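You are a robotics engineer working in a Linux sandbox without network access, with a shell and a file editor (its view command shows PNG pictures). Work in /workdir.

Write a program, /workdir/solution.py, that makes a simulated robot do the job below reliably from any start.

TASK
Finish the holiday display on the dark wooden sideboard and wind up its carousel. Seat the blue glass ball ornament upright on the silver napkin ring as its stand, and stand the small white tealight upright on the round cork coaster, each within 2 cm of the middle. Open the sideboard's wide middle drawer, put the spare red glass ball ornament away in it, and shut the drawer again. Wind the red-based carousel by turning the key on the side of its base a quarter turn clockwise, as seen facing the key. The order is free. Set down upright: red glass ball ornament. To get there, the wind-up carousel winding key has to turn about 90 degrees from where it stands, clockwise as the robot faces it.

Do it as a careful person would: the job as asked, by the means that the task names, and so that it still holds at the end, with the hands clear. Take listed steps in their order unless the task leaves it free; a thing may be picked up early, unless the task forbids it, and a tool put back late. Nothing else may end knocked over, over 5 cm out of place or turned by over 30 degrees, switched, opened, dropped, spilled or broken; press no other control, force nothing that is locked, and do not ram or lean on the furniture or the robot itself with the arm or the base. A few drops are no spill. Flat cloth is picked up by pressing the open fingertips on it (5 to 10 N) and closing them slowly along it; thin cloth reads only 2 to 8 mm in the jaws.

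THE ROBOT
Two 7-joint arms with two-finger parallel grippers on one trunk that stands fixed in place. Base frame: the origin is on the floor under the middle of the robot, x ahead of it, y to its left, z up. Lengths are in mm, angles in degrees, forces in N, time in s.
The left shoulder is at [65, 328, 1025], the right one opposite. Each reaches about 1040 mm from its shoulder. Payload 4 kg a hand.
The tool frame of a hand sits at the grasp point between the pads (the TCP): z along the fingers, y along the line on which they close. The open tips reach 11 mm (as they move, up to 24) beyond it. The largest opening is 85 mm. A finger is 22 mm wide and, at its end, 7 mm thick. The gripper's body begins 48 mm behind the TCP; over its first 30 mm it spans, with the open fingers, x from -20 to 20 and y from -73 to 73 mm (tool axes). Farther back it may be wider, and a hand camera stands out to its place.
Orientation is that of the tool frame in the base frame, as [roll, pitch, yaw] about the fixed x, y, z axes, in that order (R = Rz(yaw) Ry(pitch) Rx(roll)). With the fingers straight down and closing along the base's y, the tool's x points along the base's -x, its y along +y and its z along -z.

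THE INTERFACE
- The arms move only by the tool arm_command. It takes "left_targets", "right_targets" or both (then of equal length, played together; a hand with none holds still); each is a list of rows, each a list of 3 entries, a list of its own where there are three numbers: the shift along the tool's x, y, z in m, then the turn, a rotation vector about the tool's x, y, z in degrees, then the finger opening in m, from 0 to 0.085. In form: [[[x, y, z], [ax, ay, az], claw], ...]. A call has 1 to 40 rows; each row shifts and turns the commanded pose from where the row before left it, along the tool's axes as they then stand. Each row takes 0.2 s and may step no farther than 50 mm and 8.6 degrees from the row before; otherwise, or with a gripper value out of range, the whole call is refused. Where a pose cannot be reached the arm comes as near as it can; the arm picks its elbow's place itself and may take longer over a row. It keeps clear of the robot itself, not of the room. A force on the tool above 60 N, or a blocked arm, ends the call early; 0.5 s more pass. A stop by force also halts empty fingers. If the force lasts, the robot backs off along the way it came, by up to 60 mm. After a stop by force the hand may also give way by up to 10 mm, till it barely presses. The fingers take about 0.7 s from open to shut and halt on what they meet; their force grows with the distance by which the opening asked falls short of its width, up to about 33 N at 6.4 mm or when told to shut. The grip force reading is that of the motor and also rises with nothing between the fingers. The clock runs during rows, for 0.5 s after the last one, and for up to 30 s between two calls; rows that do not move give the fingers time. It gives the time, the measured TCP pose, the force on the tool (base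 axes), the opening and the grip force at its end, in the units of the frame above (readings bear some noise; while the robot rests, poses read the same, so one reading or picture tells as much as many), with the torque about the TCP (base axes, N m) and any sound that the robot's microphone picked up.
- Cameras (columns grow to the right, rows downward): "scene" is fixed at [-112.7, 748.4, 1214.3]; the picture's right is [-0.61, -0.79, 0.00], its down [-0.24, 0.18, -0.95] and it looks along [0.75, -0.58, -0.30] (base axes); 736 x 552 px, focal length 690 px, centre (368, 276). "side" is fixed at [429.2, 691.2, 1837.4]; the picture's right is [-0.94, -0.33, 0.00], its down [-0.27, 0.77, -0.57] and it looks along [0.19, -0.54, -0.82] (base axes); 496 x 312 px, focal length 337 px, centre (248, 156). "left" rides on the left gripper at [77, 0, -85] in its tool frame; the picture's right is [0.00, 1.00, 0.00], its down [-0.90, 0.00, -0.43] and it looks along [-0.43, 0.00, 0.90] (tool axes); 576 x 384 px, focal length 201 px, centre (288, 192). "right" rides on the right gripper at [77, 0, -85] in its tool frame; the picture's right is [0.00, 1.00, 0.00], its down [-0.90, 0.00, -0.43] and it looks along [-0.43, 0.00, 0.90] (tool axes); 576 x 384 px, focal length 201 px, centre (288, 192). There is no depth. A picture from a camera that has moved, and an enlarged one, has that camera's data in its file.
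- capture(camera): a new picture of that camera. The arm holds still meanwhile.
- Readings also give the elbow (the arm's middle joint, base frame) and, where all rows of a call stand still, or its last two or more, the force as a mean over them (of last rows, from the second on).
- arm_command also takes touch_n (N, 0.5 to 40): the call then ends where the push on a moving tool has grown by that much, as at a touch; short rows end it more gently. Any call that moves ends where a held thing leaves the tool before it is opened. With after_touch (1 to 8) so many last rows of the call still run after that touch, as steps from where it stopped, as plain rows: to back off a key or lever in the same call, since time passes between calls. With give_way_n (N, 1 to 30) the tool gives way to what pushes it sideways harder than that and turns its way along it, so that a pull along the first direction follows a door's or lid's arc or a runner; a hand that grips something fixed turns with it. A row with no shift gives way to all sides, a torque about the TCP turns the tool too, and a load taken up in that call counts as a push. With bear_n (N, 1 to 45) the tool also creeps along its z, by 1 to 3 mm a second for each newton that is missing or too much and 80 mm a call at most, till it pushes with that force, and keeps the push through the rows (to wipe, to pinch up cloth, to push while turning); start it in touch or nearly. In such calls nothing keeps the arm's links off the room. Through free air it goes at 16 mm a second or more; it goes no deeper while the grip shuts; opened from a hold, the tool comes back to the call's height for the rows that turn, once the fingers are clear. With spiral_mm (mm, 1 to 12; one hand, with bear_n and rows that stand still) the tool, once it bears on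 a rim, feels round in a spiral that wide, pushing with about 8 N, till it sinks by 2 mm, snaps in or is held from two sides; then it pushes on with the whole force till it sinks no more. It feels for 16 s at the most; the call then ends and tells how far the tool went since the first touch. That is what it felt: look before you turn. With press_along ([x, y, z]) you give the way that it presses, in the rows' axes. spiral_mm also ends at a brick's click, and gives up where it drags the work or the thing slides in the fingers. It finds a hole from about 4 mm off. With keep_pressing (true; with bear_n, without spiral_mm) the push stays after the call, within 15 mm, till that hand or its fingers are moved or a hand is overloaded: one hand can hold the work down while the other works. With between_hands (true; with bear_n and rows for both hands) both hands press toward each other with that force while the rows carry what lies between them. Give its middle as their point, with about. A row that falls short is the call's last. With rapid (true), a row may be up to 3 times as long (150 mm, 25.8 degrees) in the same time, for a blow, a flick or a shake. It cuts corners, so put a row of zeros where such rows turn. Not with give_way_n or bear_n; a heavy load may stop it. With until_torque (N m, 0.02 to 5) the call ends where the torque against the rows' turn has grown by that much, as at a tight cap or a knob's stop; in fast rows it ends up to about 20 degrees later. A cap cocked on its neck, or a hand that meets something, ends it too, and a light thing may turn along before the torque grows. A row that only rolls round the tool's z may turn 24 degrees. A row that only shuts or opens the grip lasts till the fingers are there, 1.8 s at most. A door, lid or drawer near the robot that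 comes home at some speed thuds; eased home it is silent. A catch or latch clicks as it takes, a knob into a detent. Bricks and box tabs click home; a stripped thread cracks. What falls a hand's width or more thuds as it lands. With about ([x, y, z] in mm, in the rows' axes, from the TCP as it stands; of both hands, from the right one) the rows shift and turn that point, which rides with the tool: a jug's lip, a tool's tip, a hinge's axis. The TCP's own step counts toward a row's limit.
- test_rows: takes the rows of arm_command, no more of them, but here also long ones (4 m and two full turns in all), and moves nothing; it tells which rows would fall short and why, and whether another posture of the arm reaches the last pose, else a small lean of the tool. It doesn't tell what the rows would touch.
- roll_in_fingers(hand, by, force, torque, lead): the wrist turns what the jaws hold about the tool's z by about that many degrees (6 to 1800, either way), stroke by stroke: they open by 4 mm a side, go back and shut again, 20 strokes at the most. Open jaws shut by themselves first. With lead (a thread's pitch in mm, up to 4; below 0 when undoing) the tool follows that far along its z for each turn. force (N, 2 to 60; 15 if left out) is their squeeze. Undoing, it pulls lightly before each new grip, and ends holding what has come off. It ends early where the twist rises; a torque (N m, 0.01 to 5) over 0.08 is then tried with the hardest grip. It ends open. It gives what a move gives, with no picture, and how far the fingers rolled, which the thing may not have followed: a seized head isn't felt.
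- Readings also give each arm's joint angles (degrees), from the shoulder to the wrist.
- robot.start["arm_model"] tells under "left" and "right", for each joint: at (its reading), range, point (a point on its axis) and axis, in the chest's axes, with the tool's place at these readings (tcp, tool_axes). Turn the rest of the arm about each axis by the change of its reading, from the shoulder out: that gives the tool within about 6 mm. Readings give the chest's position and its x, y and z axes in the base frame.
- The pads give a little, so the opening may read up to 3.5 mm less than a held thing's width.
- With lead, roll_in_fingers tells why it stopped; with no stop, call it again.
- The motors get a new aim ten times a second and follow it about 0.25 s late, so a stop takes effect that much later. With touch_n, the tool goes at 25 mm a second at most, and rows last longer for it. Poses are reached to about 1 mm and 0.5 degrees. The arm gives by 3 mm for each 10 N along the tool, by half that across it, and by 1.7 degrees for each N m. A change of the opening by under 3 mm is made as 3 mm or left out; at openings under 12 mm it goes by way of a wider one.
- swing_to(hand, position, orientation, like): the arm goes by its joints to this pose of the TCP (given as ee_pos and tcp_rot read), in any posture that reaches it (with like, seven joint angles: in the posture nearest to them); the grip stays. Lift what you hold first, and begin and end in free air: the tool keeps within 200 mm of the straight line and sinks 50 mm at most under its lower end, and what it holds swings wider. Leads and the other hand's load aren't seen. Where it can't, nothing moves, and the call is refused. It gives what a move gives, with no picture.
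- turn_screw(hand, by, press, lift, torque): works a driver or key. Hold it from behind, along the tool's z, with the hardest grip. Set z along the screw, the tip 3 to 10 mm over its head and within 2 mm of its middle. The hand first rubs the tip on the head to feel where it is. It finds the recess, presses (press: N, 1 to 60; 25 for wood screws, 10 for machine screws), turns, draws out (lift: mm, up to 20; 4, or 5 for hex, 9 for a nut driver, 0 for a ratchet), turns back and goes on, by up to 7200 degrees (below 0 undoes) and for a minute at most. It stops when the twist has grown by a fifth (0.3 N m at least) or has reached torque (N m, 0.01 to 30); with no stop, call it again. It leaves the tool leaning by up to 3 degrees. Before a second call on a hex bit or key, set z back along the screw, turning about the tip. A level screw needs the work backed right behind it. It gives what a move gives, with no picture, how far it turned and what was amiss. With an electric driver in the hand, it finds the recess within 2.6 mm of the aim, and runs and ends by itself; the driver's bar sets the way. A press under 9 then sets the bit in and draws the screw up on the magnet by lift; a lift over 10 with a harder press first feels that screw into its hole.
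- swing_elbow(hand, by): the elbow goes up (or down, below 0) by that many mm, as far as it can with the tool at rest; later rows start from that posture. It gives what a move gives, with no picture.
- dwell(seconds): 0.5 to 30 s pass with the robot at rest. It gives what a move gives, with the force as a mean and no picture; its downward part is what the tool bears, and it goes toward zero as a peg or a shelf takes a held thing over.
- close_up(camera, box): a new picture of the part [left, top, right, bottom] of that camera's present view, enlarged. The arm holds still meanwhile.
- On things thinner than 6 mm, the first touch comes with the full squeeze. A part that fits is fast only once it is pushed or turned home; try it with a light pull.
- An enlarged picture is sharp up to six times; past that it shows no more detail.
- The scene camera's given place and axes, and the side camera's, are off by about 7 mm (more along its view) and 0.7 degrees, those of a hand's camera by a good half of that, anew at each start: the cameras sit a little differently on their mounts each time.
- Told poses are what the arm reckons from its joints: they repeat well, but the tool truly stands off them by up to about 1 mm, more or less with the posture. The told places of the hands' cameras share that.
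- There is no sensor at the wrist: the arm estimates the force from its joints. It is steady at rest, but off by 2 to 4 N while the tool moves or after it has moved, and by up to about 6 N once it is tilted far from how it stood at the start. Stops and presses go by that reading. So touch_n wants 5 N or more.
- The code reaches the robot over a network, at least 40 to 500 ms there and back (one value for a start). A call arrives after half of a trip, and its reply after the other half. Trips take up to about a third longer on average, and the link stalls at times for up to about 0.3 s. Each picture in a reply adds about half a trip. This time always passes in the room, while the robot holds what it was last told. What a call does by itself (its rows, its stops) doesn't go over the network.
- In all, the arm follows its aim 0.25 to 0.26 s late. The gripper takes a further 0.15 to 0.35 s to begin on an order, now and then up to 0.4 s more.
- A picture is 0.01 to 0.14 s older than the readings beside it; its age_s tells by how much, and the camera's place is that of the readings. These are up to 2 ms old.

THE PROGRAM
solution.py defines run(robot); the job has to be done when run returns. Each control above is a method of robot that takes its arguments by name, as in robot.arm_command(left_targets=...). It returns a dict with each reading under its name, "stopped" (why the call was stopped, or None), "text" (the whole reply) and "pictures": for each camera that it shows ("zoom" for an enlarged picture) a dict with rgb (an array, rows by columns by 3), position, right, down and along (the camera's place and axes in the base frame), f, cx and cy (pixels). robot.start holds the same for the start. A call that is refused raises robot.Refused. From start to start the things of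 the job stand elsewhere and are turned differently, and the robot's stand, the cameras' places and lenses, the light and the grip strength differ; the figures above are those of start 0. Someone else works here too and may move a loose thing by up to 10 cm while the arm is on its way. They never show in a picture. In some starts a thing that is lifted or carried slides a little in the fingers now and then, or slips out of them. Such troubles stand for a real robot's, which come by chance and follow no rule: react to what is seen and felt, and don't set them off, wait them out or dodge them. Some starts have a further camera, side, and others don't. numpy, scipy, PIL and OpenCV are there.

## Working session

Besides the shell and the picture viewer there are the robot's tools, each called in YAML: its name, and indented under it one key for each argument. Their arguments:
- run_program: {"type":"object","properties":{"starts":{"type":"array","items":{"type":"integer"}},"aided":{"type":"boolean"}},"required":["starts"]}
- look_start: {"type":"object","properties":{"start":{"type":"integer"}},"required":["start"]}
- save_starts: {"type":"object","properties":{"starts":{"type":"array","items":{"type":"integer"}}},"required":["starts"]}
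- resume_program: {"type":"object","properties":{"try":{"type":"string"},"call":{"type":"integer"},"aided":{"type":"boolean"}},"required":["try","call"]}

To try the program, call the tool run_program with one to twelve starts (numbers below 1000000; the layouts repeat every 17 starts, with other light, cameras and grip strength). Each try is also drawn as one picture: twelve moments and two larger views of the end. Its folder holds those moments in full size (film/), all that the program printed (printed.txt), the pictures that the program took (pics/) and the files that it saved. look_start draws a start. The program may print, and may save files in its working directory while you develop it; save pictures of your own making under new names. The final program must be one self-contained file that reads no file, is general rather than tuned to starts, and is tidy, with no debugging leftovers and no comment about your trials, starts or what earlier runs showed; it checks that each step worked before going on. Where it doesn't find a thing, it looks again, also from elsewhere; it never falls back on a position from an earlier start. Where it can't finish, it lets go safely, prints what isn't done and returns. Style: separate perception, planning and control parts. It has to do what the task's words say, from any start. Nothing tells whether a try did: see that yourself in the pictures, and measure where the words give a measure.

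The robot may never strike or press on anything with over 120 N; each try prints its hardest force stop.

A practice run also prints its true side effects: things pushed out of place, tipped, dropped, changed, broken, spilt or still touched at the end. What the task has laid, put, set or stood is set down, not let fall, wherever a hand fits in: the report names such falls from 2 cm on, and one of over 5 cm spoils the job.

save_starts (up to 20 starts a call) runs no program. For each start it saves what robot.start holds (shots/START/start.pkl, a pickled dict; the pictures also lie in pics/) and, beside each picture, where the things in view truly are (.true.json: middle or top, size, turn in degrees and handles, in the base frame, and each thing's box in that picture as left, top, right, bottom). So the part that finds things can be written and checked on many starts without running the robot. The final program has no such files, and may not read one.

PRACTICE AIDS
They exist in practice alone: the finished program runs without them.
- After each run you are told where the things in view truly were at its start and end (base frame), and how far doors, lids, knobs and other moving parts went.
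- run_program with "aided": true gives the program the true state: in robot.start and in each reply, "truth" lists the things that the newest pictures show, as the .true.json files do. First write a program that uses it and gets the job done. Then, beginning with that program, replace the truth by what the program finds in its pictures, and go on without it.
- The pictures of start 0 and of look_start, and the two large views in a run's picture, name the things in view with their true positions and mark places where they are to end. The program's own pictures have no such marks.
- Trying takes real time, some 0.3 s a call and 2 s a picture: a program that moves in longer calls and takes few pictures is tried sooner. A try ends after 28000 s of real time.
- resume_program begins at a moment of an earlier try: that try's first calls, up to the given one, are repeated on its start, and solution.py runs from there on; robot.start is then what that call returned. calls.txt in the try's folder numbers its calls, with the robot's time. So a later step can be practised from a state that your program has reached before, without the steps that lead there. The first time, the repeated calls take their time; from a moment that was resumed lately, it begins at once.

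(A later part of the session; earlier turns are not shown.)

```bash
cd /workdir; cat > summ.py <<'E'
import pickle, json, glob, numpy as np, sys
for i in range(20):
    s=pickle.load(open(f'shots/{i}/start.pkl','rb'))
    T={}
    for f in glob.glob(f'shots/{i}/pics/*.true.json'):
        for t in json.load(open(f))['things']: T[t['name']]=t
    print('==',i,'L',s['left_ee_pos'],s['left_tcp_rot'],'R',s['right_ee_pos'],s['right_tcp_rot'],'chest',s['chest position'],'scene',s['pictures']['scene']['position'],np.round(s['pictures']['scene']['along'],2), s['pictures']['scene']['f'],s['pictures']['left']['f'],s['pictures']['right']['f'], list(s['pictures']))
    for n,t in sorted(T.items()):
        print('   ',n,{k:v for k,v in t.items() if k not in('name','box','moves')})
E
python3 summ.py
```

```text
== 0 L [380.4, 259.2, 1179.2] [-179.9, 0.1, -180.0] R [362.1, -103.4, 1187.6] [180.0, 0.0, 179.9] chest [-0.1, 0.2, 1024.8] scene [-112.7  748.4 1214.3] [ 0.75 -0.58 -0.3 ] 689.9 201.1 201.1 ['scene', 'right', 'left', 'side']
    blue glass ornament {'centre': [841.0, 90.0, 892.0], 'size': [60.0, 60.0, 65.0], 'yaw': 180.0, 'tilt': 0, 'foot_top_z': [860.0, 925.0]}
    coaster {'centre': [731.0, 190.0, 863.0], 'size': [100.0, 100.0, 6.0], 'yaw': 180.0, 'tilt': 0, 'foot_top_z': [860.0, 866.0]}
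    lowboy middle drawer {'centre': [852.0, 375.0, 749.0], 'handles': [[685.0, 375.0, 754.0]], 'axis': [-1.0, 0.0, 0.0], 'now': 0.0, 'shut_open': [0.0, 320.0]}
    red glass ornament {'centre': [845.0, 207.0, 892.0], 'size': [60.0, 60.0, 65.0], 'yaw': 175.0, 'tilt': 0, 'foot_top_z': [860.0, 925.0]}
    sterling napkin ring {'centre': [765.0, 81.0, 874.0], 'size': [48.0, 42.0, 28.0], 'yaw': 177.0, 'tilt': 0, 'foot_top_z': [860.0, 888.0]}
    tealight {'centre': [771.0, 328.0, 868.0], 'size': [38.0, 38.0, 17.0], 'yaw': 111.0, 'tilt': 0, 'foot_top_z': [860.0, 877.0]}
    wind-up carousel winding key {'centre': [718.0, -133.0, 892.0], 'handles': [[710.0, -136.0, 892.0]], 'axis': [1.0, 0.0, 0.0], 'pivot': [750.0, -120.0, 892.0], 'now': 0.1, 'shut_open': [0.0, 360.0]}
== 1 L [406.1, 215.0, 1130.4] [180.0, -0.1, 180.0] R [354.2, -127.2, 1155.8] [180.0, 0.0, -180.0] chest [-0.1, -0.0, 1024.8] scene [  25.   832.2 1128.1] [ 0.61 -0.76 -0.2 ] 732.9 201.1 201.1 ['scene', 'right', 'left', 'side']
    blue glass ornament {'centre': [863.0, 6.0, 892.0], 'size': [60.0, 60.0, 65.0], 'yaw': -136.0, 'tilt': 0, 'foot_top_z': [860.0, 925.0]}
    coaster {'centre': [742.0, 110.0, 863.0], 'size': [100.0, 100.0, 6.0], 'yaw': -162.0, 'tilt': 0, 'foot_top_z': [860.0, 866.0]}
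    lowboy middle drawer {'centre': [852.0, 275.0, 749.0], 'handles': [[685.0, 275.0, 754.0]], 'axis': [-1.0, 0.0, 0.0], 'now': 0.0, 'shut_open': [0.0, 320.0]}
    red glass ornament {'centre': [874.0, 218.0, 892.0], 'size': [60.0, 60.0, 65.0], 'yaw': -19.0, 'tilt': 0, 'foot_top_z': [860.0, 925.0]}
    sterling napkin ring {'centre': [759.0, -35.0, 874.0], 'size': [48.0, 42.0, 28.0], 'yaw': -7.0, 'tilt': 0, 'foot_top_z': [860.0, 888.0]}
    tealight {'centre': [842.0, 329.0, 868.0], 'size': [38.0, 38.0, 17.0], 'yaw': -25.0, 'tilt': 0, 'foot_top_z': [860.0, 877.0]}
    wind-up carousel winding key {'centre': [718.0, -233.0, 892.0], 'handles': [[710.0, -236.0, 892.0]], 'axis': [1.0, 0.0, 0.0], 'pivot': [750.0, -220.0, 892.0], 'now': 0.1, 'shut_open': [0.0, 360.0]}
== 2 L [417.6, 195.1, 1148.4] [-180.0, 0.1, -179.8] R [439.9, -133.1, 1110.5] [180.0, 0.0, 179.9] chest [-0.0, -0.1, 1024.9] scene [  61.9 1199.8 1352.1] [ 0.46 -0.84 -0.3 ] 758.3 201.1 201.1 ['scene', 'right', 'left', 'side']
    blue glass ornament {'centre': [965.0, -18.0, 892.0], 'size': [60.0, 60.0, 65.0], 'yaw': -168.0, 'tilt': 0, 'foot_top_z': [860.0, 925.0]}
    coaster {'centre': [804.0, 52.0, 863.0], 'size': [100.0, 100.0, 6.0], 'yaw': 139.0, 'tilt': 0, 'foot_top_z': [860.0, 866.0]}
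    lowboy middle drawer {'centre': [902.0, 275.0, 749.0], 'handles': [[735.0, 275.0, 754.0]], 'axis': [-1.0, 0.0, 0.0], 'now': 0.0, 'shut_open': [0.0, 320.0]}
    red glass ornament {'centre': [945.0, 113.0, 892.0], 'size': [60.0, 60.0, 65.0], 'yaw': -65.0, 'tilt': 0, 'foot_top_z': [860.0, 925.0]}
    sterling napkin ring {'centre': [820.0, -87.0, 874.0], 'size': [48.0, 42.0, 28.0], 'yaw': 180.0, 'tilt': 0, 'foot_top_z': [860.0, 888.0]}
    tealight {'centre': [878.0, 255.0, 868.0], 'size': [38.0, 38.0, 17.0], 'yaw': -21.0, 'tilt': 0, 'foot_top_z': [860.0, 877.0]}
    wind-up carousel winding key {'centre': [768.0, -233.0, 892.0], 'handles': [[760.0, -236.0, 892.0]], 'axis': [1.0, 0.0, 0.0], 'pivot': [800.0, -220.0, 892.0], 'now': 0.1, 'shut_open': [0.0, 360.0]}
== 3 L [350.5, 299.0, 1190.2] [179.9, 0.0, 180.0] R [373.1, -52.2, 1186.9] [179.9, 0.0, 179.7] chest [0.0, 0.0, 1024.6] scene [  73.2  886.9 1378. ] [ 0.55 -0.71 -0.45] 652.0 201.1 201.1 ['scene', 'right', 'left', 'side']
    blue glass ornament {'centre': [895.0, 71.0, 892.0], 'size': [60.0, 60.0, 65.0], 'yaw': -59.0, 'tilt': 0, 'foot_top_z': [860.0, 925.0]}
    coaster {'centre': [795.0, 202.0, 863.0], 'size': [100.0, 100.0, 6.0], 'yaw': 168.0, 'tilt': 0, 'foot_top_z': [860.0, 866.0]}
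    lowboy middle drawer {'centre': [852.0, 375.0, 749.0], 'handles': [[685.0, 375.0, 754.0]], 'axis': [-1.0, 0.0, 0.0], 'now': 0.0, 'shut_open': [0.0, 320.0]}
    red glass ornament {'centre': [875.0, 328.0, 892.0], 'size': [60.0, 60.0, 65.0], 'yaw': 29.0, 'tilt': 0, 'foot_top_z': [860.0, 925.0]}
    sterling napkin ring {'centre': [780.0, 48.0, 874.0], 'size': [48.0, 42.0, 28.0], 'yaw': 17.0, 'tilt': 0, 'foot_top_z': [860.0, 888.0]}
    tealight {'centre': [760.0, 465.0, 868.0], 'size': [38.0, 38.0, 17.0], 'yaw': -6.0, 'tilt': 0, 'foot_top_z': [860.0, 877.0]}
    wind-up carousel winding key {'centre': [718.0, -133.0, 892.0], 'handles': [[710.0, -136.0, 892.0]], 'axis': [1.0, 0.0, 0.0], 'pivot': [750.0, -120.0, 892.0], 'now': 0.1, 'shut_open': [0.0, 360.0]}
== 4 L [301.4, 581.0, 1104.3] [-180.0, 0.0, 180.0] R [435.1, -149.6, 1128.4] [-180.0, 0.1, 179.9] chest [-0.0, 0.0, 1025.0] scene [ 290.1 1057.7 1240.8] [ 0.3  -0.91 -0.28] 758.3 201.1 201.1 ['scene', 'right', 'left', 'side']
    blue glass ornament {'centre': [779.0, -72.0, 892.0], 'size': [60.0, 60.0, 65.0], 'yaw': 167.0, 'tilt': 0, 'foot_top_z': [860.0, 925.0]}
    coaster {'centre': [720.0, 52.0, 863.0], 'size': [100.0, 100.0, 6.0], 'yaw': 180.0, 'tilt': 0, 'foot_top_z': [860.0, 866.0]}
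    lowboy middle drawer {'centre': [802.0, 275.0, 749.0], 'handles': [[635.0, 275.0, 754.0]], 'axis': [-1.0, 0.0, 0.0], 'now': 0.0, 'shut_open': [0.0, 320.0]}
    red glass ornament {'centre': [869.0, 34.0, 892.0], 'size': [60.0, 60.0, 65.0], 'yaw': -66.0, 'tilt': 0, 'foot_top_z': [860.0, 925.0]}
    sterling napkin ring {'centre': [690.0, -81.0, 874.0], 'size': [48.0, 42.0, 28.0], 'yaw': 178.0, 'tilt': 0, 'foot_top_z': [860.0, 888.0]}
    tealight {'centre': [782.0, 176.0, 868.0], 'size': [38.0, 38.0, 17.0], 'yaw': 158.0, 'tilt': 0, 'foot_top_z': [860.0, 877.0]}
    wind-up carousel {'centre': [770.0, -220.0, 887.0], 'size': [140.0, 140.0, 55.0], 'yaw': -90.0, 'tilt': 0, 'foot_top_z': [860.0, 915.0]}
    wind-up carousel platform {'centre': [770.0, -220.0, 997.0], 'axis': [0.0, 0.0, 1.0], 'pivot': [770.0, -220.0, 916.0], 'now': -0.0, 'shut_open': [0.0, 360.0]}
    wind-up carousel winding key {'centre': [668.0, -233.0, 892.0], 'handles': [[660.0, -236.0, 892.0]], 'axis': [1.0, 0.0, 0.0], 'pivot': [700.0, -220.0, 892.0], 'now': 0.1, 'shut_open': [0.0, 360.0]}
== 5 L [369.7, 273.7, 1191.6] [-179.9, 0.0, 179.9] R [370.5, -66.1, 1133.0] [180.0, 0.0, 179.9] chest [-0.1, 0.1, 1024.9] scene [ 593.4 1046.8 1295.3] [ 0.04 -0.94 -0.34] 758.3 201.1 201.1 ['scene', 'right', 'left', 'side']
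    blue glass ornament {'centre': [919.0, 55.0, 892.0], 'size': [60.0, 60.0, 65.0], 'yaw': 33.0, 'tilt': 0, 'foot_top_z': [860.0, 925.0]}
    coaster {'centre': [771.0, 104.0, 863.0], 'size': [100.0, 100.0, 6.0], 'yaw': -45.0, 'tilt': 0, 'foot_top_z': [860.0, 866.0]}
    lowboy middle drawer {'centre': [852.0, 275.0, 749.0], 'handles': [[685.0, 275.0, 754.0]], 'axis': [-1.0, 0.0, 0.0], 'now': 0.0, 'shut_open': [0.0, 320.0]}
    red glass ornament {'centre': [856.0, 329.0, 892.0], 'size': [60.0, 60.0, 65.0], 'yaw': 88.0, 'tilt': 0, 'foot_top_z': [860.0, 925.0]}
    sterling napkin ring {'centre': [762.0, -9.0, 874.0], 'size': [48.0, 42.0, 28.0], 'yaw': 103.0, 'tilt': 0, 'foot_top_z': [860.0, 888.0]}
    tealight {'centre': [751.0, 420.0, 868.0], 'size': [38.0, 38.0, 17.0], 'yaw': -107.0, 'tilt': 0, 'foot_top_z': [860.0, 877.0]}
    wind-up carousel winding key {'centre': [718.0, -233.0, 892.0], 'handles': [[710.0, -236.0, 892.0]], 'axis': [1.0, 0.0, 0.0], 'pivot': [750.0, -220.0, 892.0], 'now': 0.1, 'shut_open': [0.0, 360.0]}
== 6 L [386.6, 249.3, 1117.8] [180.0, 0.0, -179.9] R [363.4, -96.4, 1181.3] [179.9, 0.0, 179.9] chest [-0.0, -0.1, 1024.9] scene [ 294.   978.4 1379.7] [ 0.38 -0.81 -0.45] 675.5 201.1 201.1 ['scene', 'right', 'left', 'side']
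    blue glass ornament {'centre': [845.0, 70.0, 892.0], 'size': [60.0, 60.0, 65.0], 'yaw': 65.0, 'tilt': 0, 'foot_top_z': [860.0, 925.0]}
    coaster {'centre': [687.0, 113.0, 863.0], 'size': [100.0, 100.0, 6.0], 'yaw': -90.0, 'tilt': 0, 'foot_top_z': [860.0, 866.0]}
    lowboy middle drawer {'centre': [802.0, 325.0, 749.0], 'handles': [[635.0, 325.0, 754.0]], 'axis': [-1.0, 0.0, 0.0], 'now': 0.0, 'shut_open': [0.0, 320.0]}
    red glass ornament {'centre': [847.0, 305.0, 892.0], 'size': [60.0, 60.0, 65.0], 'yaw': -9.0, 'tilt': 0, 'foot_top_z': [860.0, 925.0]}
    sterling napkin ring {'centre': [732.0, 0.0, 874.0], 'size': [48.0, 42.0, 28.0], 'yaw': -180.0, 'tilt': 0, 'foot_top_z': [860.0, 888.0]}
    tealight {'centre': [741.0, 219.0, 868.0], 'size': [38.0, 38.0, 17.0], 'yaw': 59.0, 'tilt': 0, 'foot_top_z': [860.0, 877.0]}
    wind-up carousel winding key {'centre': [668.0, -183.0, 892.0], 'handles': [[660.0, -186.0, 892.0]], 'axis': [1.0, 0.0, 0.0], 'pivot': [700.0, -170.0, 892.0], 'now': 0.1, 'shut_open': [0.0, 360.0]}
== 7 L [405.1, 217.9, 1112.6] [-180.0, 0.0, -180.0] R [363.6, -96.0, 1155.9] [180.0, 0.0, -180.0] chest [-0.0, -0.1, 1024.9] scene [ 108.3 -695.9 1393.1] [ 0.6   0.71 -0.36] 758.3 201.1 201.1 ['scene', 'right', 'left', 'side']
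    blue glass ornament {'centre': [885.0, -30.0, 892.0], 'size': [60.0, 60.0, 65.0], 'yaw': -142.0, 'tilt': 0, 'foot_top_z': [860.0, 925.0]}
    coaster {'centre': [795.0, 90.0, 863.0], 'size': [100.0, 100.0, 6.0], 'yaw': 180.0, 'tilt': 0, 'foot_top_z': [860.0, 866.0]}
    lowboy middle drawer {'centre': [902.0, 275.0, 749.0], 'handles': [[735.0, 275.0, 754.0]], 'axis': [-1.0, 0.0, 0.0], 'now': 0.0, 'shut_open': [0.0, 320.0]}
    red glass ornament {'centre': [844.0, 327.0, 892.0], 'size': [60.0, 60.0, 65.0], 'yaw': -122.0, 'tilt': 0, 'foot_top_z': [860.0, 925.0]}
    sterling napkin ring {'centre': [802.0, -66.0, 874.0], 'size': [48.0, 42.0, 28.0], 'yaw': -15.0, 'tilt': 0, 'foot_top_z': [860.0, 888.0]}
    tealight {'centre': [887.0, 142.0, 868.0], 'size': [38.0, 38.0, 17.0], 'yaw': 91.0, 'tilt': 0, 'foot_top_z': [860.0, 877.0]}
    wind-up carousel winding key {'centre': [768.0, -233.0, 892.0], 'handles': [[760.0, -236.0, 892.0]], 'axis': [1.0, 0.0, 0.0], 'pivot': [800.0, -220.0, 892.0], 'now': 0.1, 'shut_open': [0.0, 360.0]}
== 8 L [454.8, 297.9, 1102.9] [-180.0, 0.1, 180.0] R [456.5, -58.4, 1160.4] [180.0, 0.0, 179.9] chest [-0.1, 0.1, 1024.8] scene [ 258.4 1023.6 1201.5] [ 0.41 -0.87 -0.27] 720.4 201.1 201.1 ['scene', 'right', 'left', 'side']
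    blue glass ornament {'centre': [695.0, 43.0, 892.0], 'size': [60.0, 60.0, 65.0], 'yaw': 8.0, 'tilt': 0, 'foot_top_z': [860.0, 925.0]}
    coaster {'centre': [720.0, 160.0, 863.0], 'size': [100.0, 100.0, 6.0], 'yaw': -154.0, 'tilt': 0, 'foot_top_z': [860.0, 866.0]}
    lowboy middle drawer {'centre': [802.0, 325.0, 749.0], 'handles': [[635.0, 325.0, 754.0]], 'axis': [-1.0, 0.0, 0.0], 'now': 0.0, 'shut_open': [0.0, 320.0]}
    red glass ornament {'centre': [764.0, 292.0, 892.0], 'size': [60.0, 60.0, 65.0], 'yaw': -76.0, 'tilt': 0, 'foot_top_z': [860.0, 925.0]}
    sterling napkin ring {'centre': [767.0, 4.0, 874.0], 'size': [48.0, 42.0, 28.0], 'yaw': -81.0, 'tilt': 0, 'foot_top_z': [860.0, 888.0]}
    tealight {'centre': [902.0, 341.0, 868.0], 'size': [38.0, 38.0, 17.0], 'yaw': 41.0, 'tilt': 0, 'foot_top_z': [860.0, 877.0]}
    village fir tree {'centre': [776.0, 464.0, 905.0], 'size': [54.0, 54.0, 90.0], 'yaw': 180.0, 'tilt': 0, 'foot_top_z': [860.0, 950.0]}
    wind-up carousel {'centre': [770.0, -170.0, 887.0], 'size': [140.0, 140.0, 55.0], 'yaw': -90.0, 'tilt': 0, 'foot_top_z': [860.0, 915.0]}
    wind-up carousel platform {'centre': [770.0, -170.0, 997.0], 'axis': [0.0, 0.0, 1.0], 'pivot': [770.0, -170.0, 916.0], 'now': -0.0, 'shut_open': [0.0, 360.0]}
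    wind-up carousel winding key {'centre': [668.0, -183.0, 892.0], 'handles': [[660.0, -186.0, 892.0]], 'axis': [1.0, 0.0, 0.0], 'pivot': [700.0, -170.0, 892.0], 'now': 0.1, 'shut_open': [0.0, 360.0]}
== 9 L [375.1, -32.0, 1117.0] [180.0, 0.0, -179.9] R [317.3, -332.0, 1210.7] [180.0, 0.0, 180.0] chest [-0.0, 0.1, 1024.8] scene [ 493.9  643.3 1301.3] [ 0.04 -0.93 -0.37] 703.2 201.1 201.1 ['scene', 'right', 'left', 'side']
    blue glass ornament {'centre': [692.0, -515.0, 892.0], 'size': [60.0, 60.0, 65.0], 'yaw': -174.0, 'tilt': 0, 'foot_top_z': [860.0, 925.0]}
    coaster {'centre': [651.0, -382.0, 863.0], 'size': [100.0, 100.0, 6.0], 'yaw': 135.0, 'tilt': 0, 'foot_top_z': [860.0, 866.0]}
    lowboy middle drawer {'centre': [867.0, -337.0, 749.0], 'handles': [[750.0, -219.0, 754.0]], 'axis': [-0.71, 0.71, 0.0], 'now': 0.0, 'shut_open': [0.0, 320.0]}
    red glass ornament {'centre': [822.0, -313.0, 892.0], 'size': [60.0, 60.0, 65.0], 'yaw': 153.0, 'tilt': 0, 'foot_top_z': [860.0, 925.0]}
    sterling napkin ring {'centre': [607.0, -474.0, 874.0], 'size': [48.0, 42.0, 28.0], 'yaw': -69.0, 'tilt': 0, 'foot_top_z': [860.0, 888.0]}
    tealight {'centre': [870.0, -255.0, 868.0], 'size': [38.0, 38.0, 17.0], 'yaw': -160.0, 'tilt': 0, 'foot_top_z': [860.0, 877.0]}
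    wind-up carousel platform {'centre': [495.0, -665.0, 997.0], 'axis': [0.0, 0.0, 1.0], 'pivot': [495.0, -665.0, 916.0], 'now': -0.0, 'shut_open': [0.0, 360.0]}
    wind-up carousel winding key {'centre': [414.0, -602.0, 892.0], 'handles': [[406.0, -598.0, 892.0]], 'axis': [0.71, -0.71, 0.0], 'pivot': [445.0, -615.0, 892.0], 'now': 0.1, 'shut_open': [0.0, 360.0]}
== 10 L [384.4, 252.2, 1156.8] [180.0, 0.0, 180.0] R [456.3, -58.5, 1136.5] [179.9, 0.0, 179.9] chest [-0.0, 0.1, 1024.7] scene [ 561.3 1121.9 1328.6] [ 0.09 -0.92 -0.37] 758.3 201.1 201.1 ['scene', 'right', 'left', 'side']
    blue glass ornament {'centre': [906.0, 123.0, 892.0], 'size': [60.0, 60.0, 65.0], 'yaw': 123.0, 'tilt': 0, 'foot_top_z': [860.0, 925.0]}
    coaster {'centre': [757.0, 210.0, 863.0], 'size': [100.0, 100.0, 6.0], 'yaw': -74.0, 'tilt': 0, 'foot_top_z': [860.0, 866.0]}
    lowboy middle drawer {'centre': [852.0, 375.0, 749.0], 'handles': [[685.0, 375.0, 754.0]], 'axis': [-1.0, 0.0, 0.0], 'now': 0.0, 'shut_open': [0.0, 320.0]}
    red glass ornament {'centre': [735.0, 377.0, 892.0], 'size': [60.0, 60.0, 65.0], 'yaw': 178.0, 'tilt': 0, 'foot_top_z': [860.0, 925.0]}
    sterling napkin ring {'centre': [776.0, 66.0, 874.0], 'size': [48.0, 42.0, 28.0], 'yaw': -173.0, 'tilt': 0, 'foot_top_z': [860.0, 888.0]}
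    tealight {'centre': [805.0, 354.0, 868.0], 'size': [38.0, 38.0, 17.0], 'yaw': -1.0, 'tilt': 0, 'foot_top_z': [860.0, 877.0]}
    wind-up carousel {'centre': [820.0, -120.0, 887.0], 'size': [140.0, 140.0, 55.0], 'yaw': -90.0, 'tilt': 0, 'foot_top_z': [860.0, 915.0]}
    wind-up carousel platform {'centre': [820.0, -120.0, 997.0], 'axis': [0.0, 0.0, 1.0], 'pivot': [820.0, -120.0, 916.0], 'now': -0.0, 'shut_open': [0.0, 360.0]}
    wind-up carousel winding key {'centre': [718.0, -133.0, 892.0], 'handles': [[710.0, -136.0, 892.0]], 'axis': [1.0, 0.0, 0.0], 'pivot': [750.0, -120.0, 892.0], 'now': 0.1, 'shut_open': [0.0, 360.0]}
== 11 L [334.6, 170.9, 1186.9] [180.0, 0.0, 179.9] R [364.4, -93.1, 1186.5] [-180.0, 0.0, 180.0] chest [-0.1, -0.1, 1024.8] scene [-270.5  908.8 1514.3] [ 0.71 -0.57 -0.42] 758.3 201.1 201.1 ['scene', 'right', 'left', 'side']
    blue glass ornament {'centre': [979.0, 231.0, 892.0], 'size': [60.0, 60.0, 65.0], 'yaw': 79.0, 'tilt': 0, 'foot_top_z': [860.0, 925.0]}
    coaster {'centre': [796.0, 123.0, 863.0], 'size': [100.0, 100.0, 6.0], 'yaw': 71.0, 'tilt': 0, 'foot_top_z': [860.0, 866.0]}
    lowboy middle drawer {'centre': [902.0, 275.0, 749.0], 'handles': [[735.0, 275.0, 754.0]], 'axis': [-1.0, 0.0, 0.0], 'now': 0.0, 'shut_open': [0.0, 320.0]}
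    red glass ornament {'centre': [900.0, 248.0, 892.0], 'size': [60.0, 60.0, 65.0], 'yaw': 179.0, 'tilt': 0, 'foot_top_z': [860.0, 925.0]}
    sterling napkin ring {'centre': [844.0, -8.0, 874.0], 'size': [48.0, 42.0, 28.0], 'yaw': -26.0, 'tilt': 0, 'foot_top_z': [860.0, 888.0]}
    tealight {'centre': [963.0, 72.0, 868.0], 'size': [38.0, 38.0, 17.0], 'yaw': -147.0, 'tilt': 0, 'foot_top_z': [860.0, 877.0]}
    wind-up carousel winding key {'centre': [768.0, -233.0, 892.0], 'handles': [[760.0, -236.0, 892.0]], 'axis': [1.0, 0.0, 0.0], 'pivot': [800.0, -220.0, 892.0], 'now': 0.1, 'shut_open': [0.0, 360.0]}
== 12 L [415.1, 198.2, 1161.8] [180.0, -0.1, 180.0] R [342.5, -154.8, 1163.1] [-179.8, 0.0, -179.9] chest [-0.1, -0.0, 1024.7] scene [  34.4  844.6 1154.5] [ 0.58 -0.78 -0.23] 729.9 201.1 201.1 ['scene', 'right', 'left', 'side']
    blue glass ornament {'centre': [856.0, -35.0, 892.0], 'size': [60.0, 60.0, 65.0], 'yaw': -159.0, 'tilt': 0, 'foot_top_z': [860.0, 925.0]}
    coaster {'centre': [738.0, 90.0, 863.0], 'size': [100.0, 100.0, 6.0], 'yaw': 180.0, 'tilt': 0, 'foot_top_z': [860.0, 866.0]}
    lowboy middle drawer {'centre': [852.0, 275.0, 749.0], 'handles': [[685.0, 275.0, 754.0]], 'axis': [-1.0, 0.0, 0.0], 'now': 0.0, 'shut_open': [0.0, 320.0]}
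    red glass ornament {'centre': [851.0, 235.0, 892.0], 'size': [60.0, 60.0, 65.0], 'yaw': -45.0, 'tilt': 0, 'foot_top_z': [860.0, 925.0]}
    sterling napkin ring {'centre': [759.0, -56.0, 874.0], 'size': [48.0, 42.0, 28.0], 'yaw': 61.0, 'tilt': 0, 'foot_top_z': [860.0, 888.0]}
    tealight {'centre': [837.0, 115.0, 868.0], 'size': [38.0, 38.0, 17.0], 'yaw': 100.0, 'tilt': 0, 'foot_top_z': [860.0, 877.0]}
    wind-up carousel winding key {'centre': [718.0, -233.0, 892.0], 'handles': [[710.0, -236.0, 892.0]], 'axis': [1.0, 0.0, 0.0], 'pivot': [750.0, -220.0, 892.0], 'now': 0.1, 'shut_open': [0.0, 360.0]}
== 13 L [363.2, 282.7, 1156.1] [180.0, 0.1, 179.9] R [447.6, -105.8, 1124.9] [180.0, 0.0, -180.0] chest [0.1, -0.1, 1024.8] scene [ -95.7  765.9 1146.4] [ 0.74 -0.63 -0.23] 687.6 201.1 201.1 ['scene', 'right', 'left', 'side']
    blue glass ornament {'centre': [853.0, 246.0, 892.0], 'size': [60.0, 60.0, 65.0], 'yaw': 115.0, 'tilt': 0, 'foot_top_z': [860.0, 925.0]}
    coaster {'centre': [730.0, 128.0, 863.0], 'size': [100.0, 100.0, 6.0], 'yaw': -20.0, 'tilt': 0, 'foot_top_z': [860.0, 866.0]}
    lowboy middle drawer {'centre': [802.0, 325.0, 749.0], 'handles': [[635.0, 325.0, 754.0]], 'axis': [-1.0, 0.0, 0.0], 'now': 0.0, 'shut_open': [0.0, 320.0]}
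    red glass ornament {'centre': [808.0, 345.0, 892.0], 'size': [60.0, 60.0, 65.0], 'yaw': 20.0, 'tilt': 0, 'foot_top_z': [860.0, 925.0]}
    sterling napkin ring {'centre': [859.0, 40.0, 874.0], 'size': [48.0, 42.0, 28.0], 'yaw': -171.0, 'tilt': 0, 'foot_top_z': [860.0, 888.0]}
    tealight {'centre': [694.0, 237.0, 868.0], 'size': [38.0, 38.0, 17.0], 'yaw': 51.0, 'tilt': 0, 'foot_top_z': [860.0, 877.0]}
    wind-up carousel {'centre': [770.0, -170.0, 887.0], 'size': [140.0, 140.0, 55.0], 'yaw': -90.0, 'tilt': 0, 'foot_top_z': [860.0, 915.0]}
    wind-up carousel platform {'centre': [770.0, -170.0, 997.0], 'axis': [0.0, 0.0, 1.0], 'pivot': [770.0, -170.0, 916.0], 'now': -0.0, 'shut_open': [0.0, 360.0]}
    wind-up carousel winding key {'centre': [668.0, -183.0, 892.0], 'handles': [[660.0, -186.0, 892.0]], 'axis': [1.0, 0.0, 0.0], 'pivot': [700.0, -170.0, 892.0], 'now': 0.1, 'shut_open': [0.0, 360.0]}
== 14 L [361.6, 284.4, 1156.4] [-180.0, 0.0, 179.9] R [364.2, -91.5, 1137.6] [-179.9, 0.0, -179.8] chest [-0.0, 0.0, 1024.7] scene [-140.5 1116.8 1443.4] [ 0.54 -0.75 -0.38] 758.3 201.1 201.1 ['scene', 'right', 'left', 'side']
    blue glass ornament {'centre': [838.0, 110.0, 892.0], 'size': [60.0, 60.0, 65.0], 'yaw': 64.0, 'tilt': 0, 'foot_top_z': [860.0, 925.0]}
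    coaster {'centre': [720.0, 87.0, 863.0], 'size': [100.0, 100.0, 6.0], 'yaw': 67.0, 'tilt': 0, 'foot_top_z': [860.0, 866.0]}
    lowboy middle drawer {'centre': [802.0, 325.0, 749.0], 'handles': [[635.0, 325.0, 754.0]], 'axis': [-1.0, 0.0, 0.0], 'now': 0.0, 'shut_open': [0.0, 320.0]}
    red glass ornament {'centre': [790.0, 329.0, 892.0], 'size': [60.0, 60.0, 65.0], 'yaw': -2.0, 'tilt': 0, 'foot_top_z': [860.0, 925.0]}
    sterling napkin ring {'centre': [847.0, 19.0, 874.0], 'size': [48.0, 42.0, 28.0], 'yaw': 100.0, 'tilt': 0, 'foot_top_z': [860.0, 888.0]}
    tealight {'centre': [682.0, 211.0, 868.0], 'size': [38.0, 38.0, 17.0], 'yaw': -42.0, 'tilt': 0, 'foot_top_z': [860.0, 877.0]}
    wind-up carousel platform {'centre': [770.0, -170.0, 997.0], 'axis': [0.0, 0.0, 1.0], 'pivot': [770.0, -170.0, 916.0], 'now': -0.0, 'shut_open': [0.0, 360.0]}
    wind-up carousel winding key {'centre': [668.0, -183.0, 892.0], 'handles': [[660.0, -186.0, 892.0]], 'axis': [1.0, 0.0, 0.0], 'pivot': [700.0, -170.0, 892.0], 'now': 0.1, 'shut_open': [0.0, 360.0]}
== 15 L [294.4, 588.7, 1123.5] [179.9, 0.0, 180.0] R [360.7, -105.8, 1162.8] [180.0, -0.1, 180.0] chest [-0.0, -0.2, 1024.9] scene [ 154.7 1400.6 1286.3] [ 0.38 -0.9  -0.23] 758.3 201.1 201.1 ['scene', 'right', 'left', 'side']
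    blue glass ornament {'centre': [914.0, -5.0, 892.0], 'size': [60.0, 60.0, 65.0], 'yaw': -111.0, 'tilt': 0, 'foot_top_z': [860.0, 925.0]}
    coaster {'centre': [745.0, 57.0, 863.0], 'size': [100.0, 100.0, 6.0], 'yaw': 117.0, 'tilt': 0, 'foot_top_z': [860.0, 866.0]}
    lowboy middle drawer {'centre': [852.0, 275.0, 749.0], 'handles': [[685.0, 275.0, 754.0]], 'axis': [-1.0, 0.0, 0.0], 'now': 0.0, 'shut_open': [0.0, 320.0]}
    red glass ornament {'centre': [897.0, 165.0, 892.0], 'size': [60.0, 60.0, 65.0], 'yaw': 69.0, 'tilt': 0, 'foot_top_z': [860.0, 925.0]}
    sterling napkin ring {'centre': [770.0, -74.0, 874.0], 'size': [48.0, 42.0, 28.0], 'yaw': 180.0, 'tilt': 0, 'foot_top_z': [860.0, 888.0]}
    tealight {'centre': [817.0, 209.0, 868.0], 'size': [38.0, 38.0, 17.0], 'yaw': 168.0, 'tilt': 0, 'foot_top_z': [860.0, 877.0]}
    wind-up carousel winding key {'centre': [718.0, -233.0, 892.0], 'handles': [[710.0, -236.0, 892.0]], 'axis': [1.0, 0.0, 0.0], 'pivot': [750.0, -220.0, 892.0], 'now': 0.1, 'shut_open': [0.0, 360.0]}
== 16 L [288.5, 595.2, 1173.2] [-180.0, 0.0, 179.9] R [426.0, -172.9, 1122.3] [180.0, 0.0, 180.0] chest [-0.1, 0.1, 1024.6] scene [-138.2  774.4 1270.6] [ 0.74 -0.59 -0.32] 758.3 201.1 201.1 ['scene', 'right', 'left', 'side']
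    blue glass ornament {'centre': [858.0, 7.0, 892.0], 'size': [60.0, 60.0, 65.0], 'yaw': 128.0, 'tilt': 0, 'foot_top_z': [860.0, 925.0]}
    coaster {'centre': [748.0, 145.0, 863.0], 'size': [100.0, 100.0, 6.0], 'yaw': 80.0, 'tilt': 0, 'foot_top_z': [860.0, 866.0]}
    lowboy middle drawer {'centre': [852.0, 275.0, 749.0], 'handles': [[685.0, 275.0, 754.0]], 'axis': [-1.0, 0.0, 0.0], 'now': 0.0, 'shut_open': [0.0, 320.0]}
    red glass ornament {'centre': [896.0, 178.0, 892.0], 'size': [60.0, 60.0, 65.0], 'yaw': 45.0, 'tilt': 0, 'foot_top_z': [860.0, 925.0]}
    sterling napkin ring {'centre': [734.0, -29.0, 874.0], 'size': [48.0, 42.0, 28.0], 'yaw': -119.0, 'tilt': 0, 'foot_top_z': [860.0, 888.0]}
    tealight {'centre': [763.0, 289.0, 868.0], 'size': [38.0, 38.0, 17.0], 'yaw': 160.0, 'tilt': 0, 'foot_top_z': [860.0, 877.0]}
    wind-up carousel platform {'centre': [820.0, -220.0, 997.0], 'axis': [0.0, 0.0, 1.0], 'pivot': [820.0, -220.0, 916.0], 'now': -0.0, 'shut_open': [0.0, 360.0]}
    wind-up carousel winding key {'centre': [718.0, -233.0, 892.0], 'handles': [[710.0, -236.0, 892.0]], 'axis': [1.0, 0.0, 0.0], 'pivot': [750.0, -220.0, 892.0], 'now': 0.1, 'shut_open': [0.0, 360.0]}
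== 17 L [427.1, 336.0, 1125.5] [-180.0, 0.0, 179.9] R [374.4, -40.7, 1130.0] [-180.0, 0.1, 179.9] chest [0.2, -0.1, 1024.8] scene [ 102.3 1291.5 1491.2] [ 0.37 -0.83 -0.41] 758.3 201.1 201.1 ['scene', 'right', 'left', 'side']
    blue glass ornament {'centre': [841.0, 90.0, 892.0], 'size': [60.0, 60.0, 65.0], 'yaw': 180.0, 'tilt': 0, 'foot_top_z': [860.0, 925.0]}
    coaster {'centre': [731.0, 190.0, 863.0], 'size': [100.0, 100.0, 6.0], 'yaw': 180.0, 'tilt': 0, 'foot_top_z': [860.0, 866.0]}
    lowboy middle drawer {'centre': [852.0, 375.0, 749.0], 'handles': [[685.0, 375.0, 754.0]], 'axis': [-1.0, 0.0, 0.0], 'now': 0.0, 'shut_open': [0.0, 320.0]}
    red glass ornament {'centre': [845.0, 207.0, 892.0], 'size': [60.0, 60.0, 65.0], 'yaw': 175.0, 'tilt': 0, 'foot_top_z': [860.0, 925.0]}
    sterling napkin ring {'centre': [765.0, 81.0, 874.0], 'size': [48.0, 42.0, 28.0], 'yaw': 177.0, 'tilt': 0, 'foot_top_z': [860.0, 888.0]}
    tealight {'centre': [771.0, 328.0, 868.0], 'size': [38.0, 38.0, 17.0], 'yaw': 111.0, 'tilt': 0, 'foot_top_z': [860.0, 877.0]}
    village fir tree {'centre': [766.0, 514.0, 905.0], 'size': [54.0, 54.0, 90.0], 'yaw': 180.0, 'tilt': 0, 'foot_top_z': [860.0, 950.0]}
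    wind-up carousel winding key {'centre': [718.0, -133.0, 892.0], 'handles': [[710.0, -136.0, 892.0]], 'axis': [1.0, 0.0, 0.0], 'pivot': [750.0, -120.0, 892.0], 'now': 0.1, 'shut_open': [0.0, 360.0]}
== 18 L [383.4, 253.6, 1158.8] [180.0, 0.0, -180.0] R [444.6, -117.1, 1110.2] [180.0, 0.0, 179.9] chest [0.1, 0.2, 1024.9] scene [-199.9 1059.7 1226.7] [ 0.65 -0.73 -0.22] 758.3 201.1 201.1 ['scene', 'right', 'left', 'side']
    blue glass ornament {'centre': [863.0, 6.0, 892.0], 'size': [60.0, 60.0, 65.0], 'yaw': -136.0, 'tilt': 0, 'foot_top_z': [860.0, 925.0]}
    coaster {'centre': [742.0, 110.0, 863.0], 'size': [100.0, 100.0, 6.0], 'yaw': -162.0, 'tilt': 0, 'foot_top_z': [860.0, 866.0]}
    lowboy middle drawer {'centre': [852.0, 275.0, 749.0], 'handles': [[685.0, 275.0, 754.0]], 'axis': [-1.0, 0.0, 0.0], 'now': 0.0, 'shut_open': [0.0, 320.0]}
    red glass ornament {'centre': [874.0, 218.0, 892.0], 'size': [60.0, 60.0, 65.0], 'yaw': -19.0, 'tilt': 0, 'foot_top_z': [860.0, 925.0]}
    sterling napkin ring {'centre': [759.0, -35.0, 874.0], 'size': [48.0, 42.0, 28.0], 'yaw': -7.0, 'tilt': 0, 'foot_top_z': [860.0, 888.0]}
    tealight {'centre': [842.0, 329.0, 868.0], 'size': [38.0, 38.0, 17.0], 'yaw': -25.0, 'tilt': 0, 'foot_top_z': [860.0, 877.0]}
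    wind-up carousel {'centre': [820.0, -220.0, 887.0], 'size': [140.0, 140.0, 55.0], 'yaw': -90.0, 'tilt': 0, 'foot_top_z': [860.0, 915.0]}
    wind-up carousel platform {'centre': [820.0, -220.0, 997.0], 'axis': [0.0, 0.0, 1.0], 'pivot': [820.0, -220.0, 916.0], 'now': -0.0, 'shut_open': [0.0, 360.0]}
    wind-up carousel winding key {'centre': [718.0, -233.0, 892.0], 'handles': [[710.0, -236.0, 892.0]], 'axis': [1.0, 0.0, 0.0], 'pivot': [750.0, -220.0, 892.0], 'now': 0.1, 'shut_open': [0.0, 360.0]}
== 19 L [324.1, 192.5, 1205.5] [180.0, 0.0, -179.8] R [445.8, -112.8, 1124.7] [-180.0, 0.0, 179.8] chest [-0.1, -0.1, 1024.8] scene [  51.   770.2 1413.6] [ 0.57 -0.68 -0.46] 675.3 201.1 201.1 ['scene', 'right', 'left', 'side']
    blue glass ornament {'centre': [965.0, -18.0, 892.0], 'size': [60.0, 60.0, 65.0], 'yaw': -168.0, 'tilt': 0, 'foot_top_z': [860.0, 925.0]}
    coaster {'centre': [804.0, 52.0, 863.0], 'size': [100.0, 100.0, 6.0], 'yaw': 139.0, 'tilt': 0, 'foot_top_z': [860.0, 866.0]}
    lowboy middle drawer {'centre': [902.0, 275.0, 749.0], 'handles': [[735.0, 275.0, 754.0]], 'axis': [-1.0, 0.0, 0.0], 'now': 0.0, 'shut_open': [0.0, 320.0]}
    red glass ornament {'centre': [945.0, 113.0, 892.0], 'size': [60.0, 60.0, 65.0], 'yaw': -65.0, 'tilt': 0, 'foot_top_z': [860.0, 925.0]}
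    sterling napkin ring {'centre': [820.0, -87.0, 874.0], 'size': [48.0, 42.0, 28.0], 'yaw': 180.0, 'tilt': 0, 'foot_top_z': [860.0, 888.0]}
    tealight {'centre': [878.0, 255.0, 868.0], 'size': [38.0, 38.0, 17.0], 'yaw': -21.0, 'tilt': 0, 'foot_top_z': [860.0, 877.0]}
    wind-up carousel winding key {'centre': [768.0, -233.0, 892.0], 'handles': [[760.0, -236.0, 892.0]], 'axis': [1.0, 0.0, 0.0], 'pivot': [800.0, -220.0, 892.0], 'now': 0.1, 'shut_open': [0.0, 360.0]}
```

```bash
cd /workdir; mkdir -p tmp; cat > mont.py <<'E'
import cv2, numpy as np, sys
def mont(files, out, cols, scale=1.0, labels=None):
    ims=[cv2.imread(f) if isinstance(f,str) else f for f in files]
    ims=[cv2.resize(i,None,fx=scale,fy=scale,interpolation=cv2.INTER_AREA if scale<1 else cv2.INTER_CUBIC) for i in ims]
    h=max(i.shape[0] for i in ims); w=max(i.shape[1] for i in ims)
    rows=(len(ims)+cols-1)//cols
    M=np.zeros((rows*h,cols*w,3),np.uint8)
    for k,i in enumerate(ims):
        i=i.copy()
        l=labels[k] if labels else (files[k][-32:] if isinstance(files[k],str) else str(k))
        cv2.putText(i,l,(3,14),0,0.45,(0,0,0),3);cv2.putText(i,l,(3,14),0,0.45,(0,255,255),1)
        M[k//cols*h:k//cols*h+i.shape[0],k%cols*w:k%cols*w+i.shape[1]]=i
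    cv2.imwrite(out,M)
if __name__=='__main__':
    mont(sys.argv[4:],sys.argv[1],int(sys.argv[2]),float(sys.argv[3]))
E
python3 mont.py tmp/a.png 3 0.8 shots/{0,1,2,3,4,5,6,7,8}/pics/000_scene.png;python3 mont.py tmp/b.png 3 0.8 shots/{9,10,11,12,13,14,15,16,17}/pics/000_scene.png
```

```text
(no output)
```

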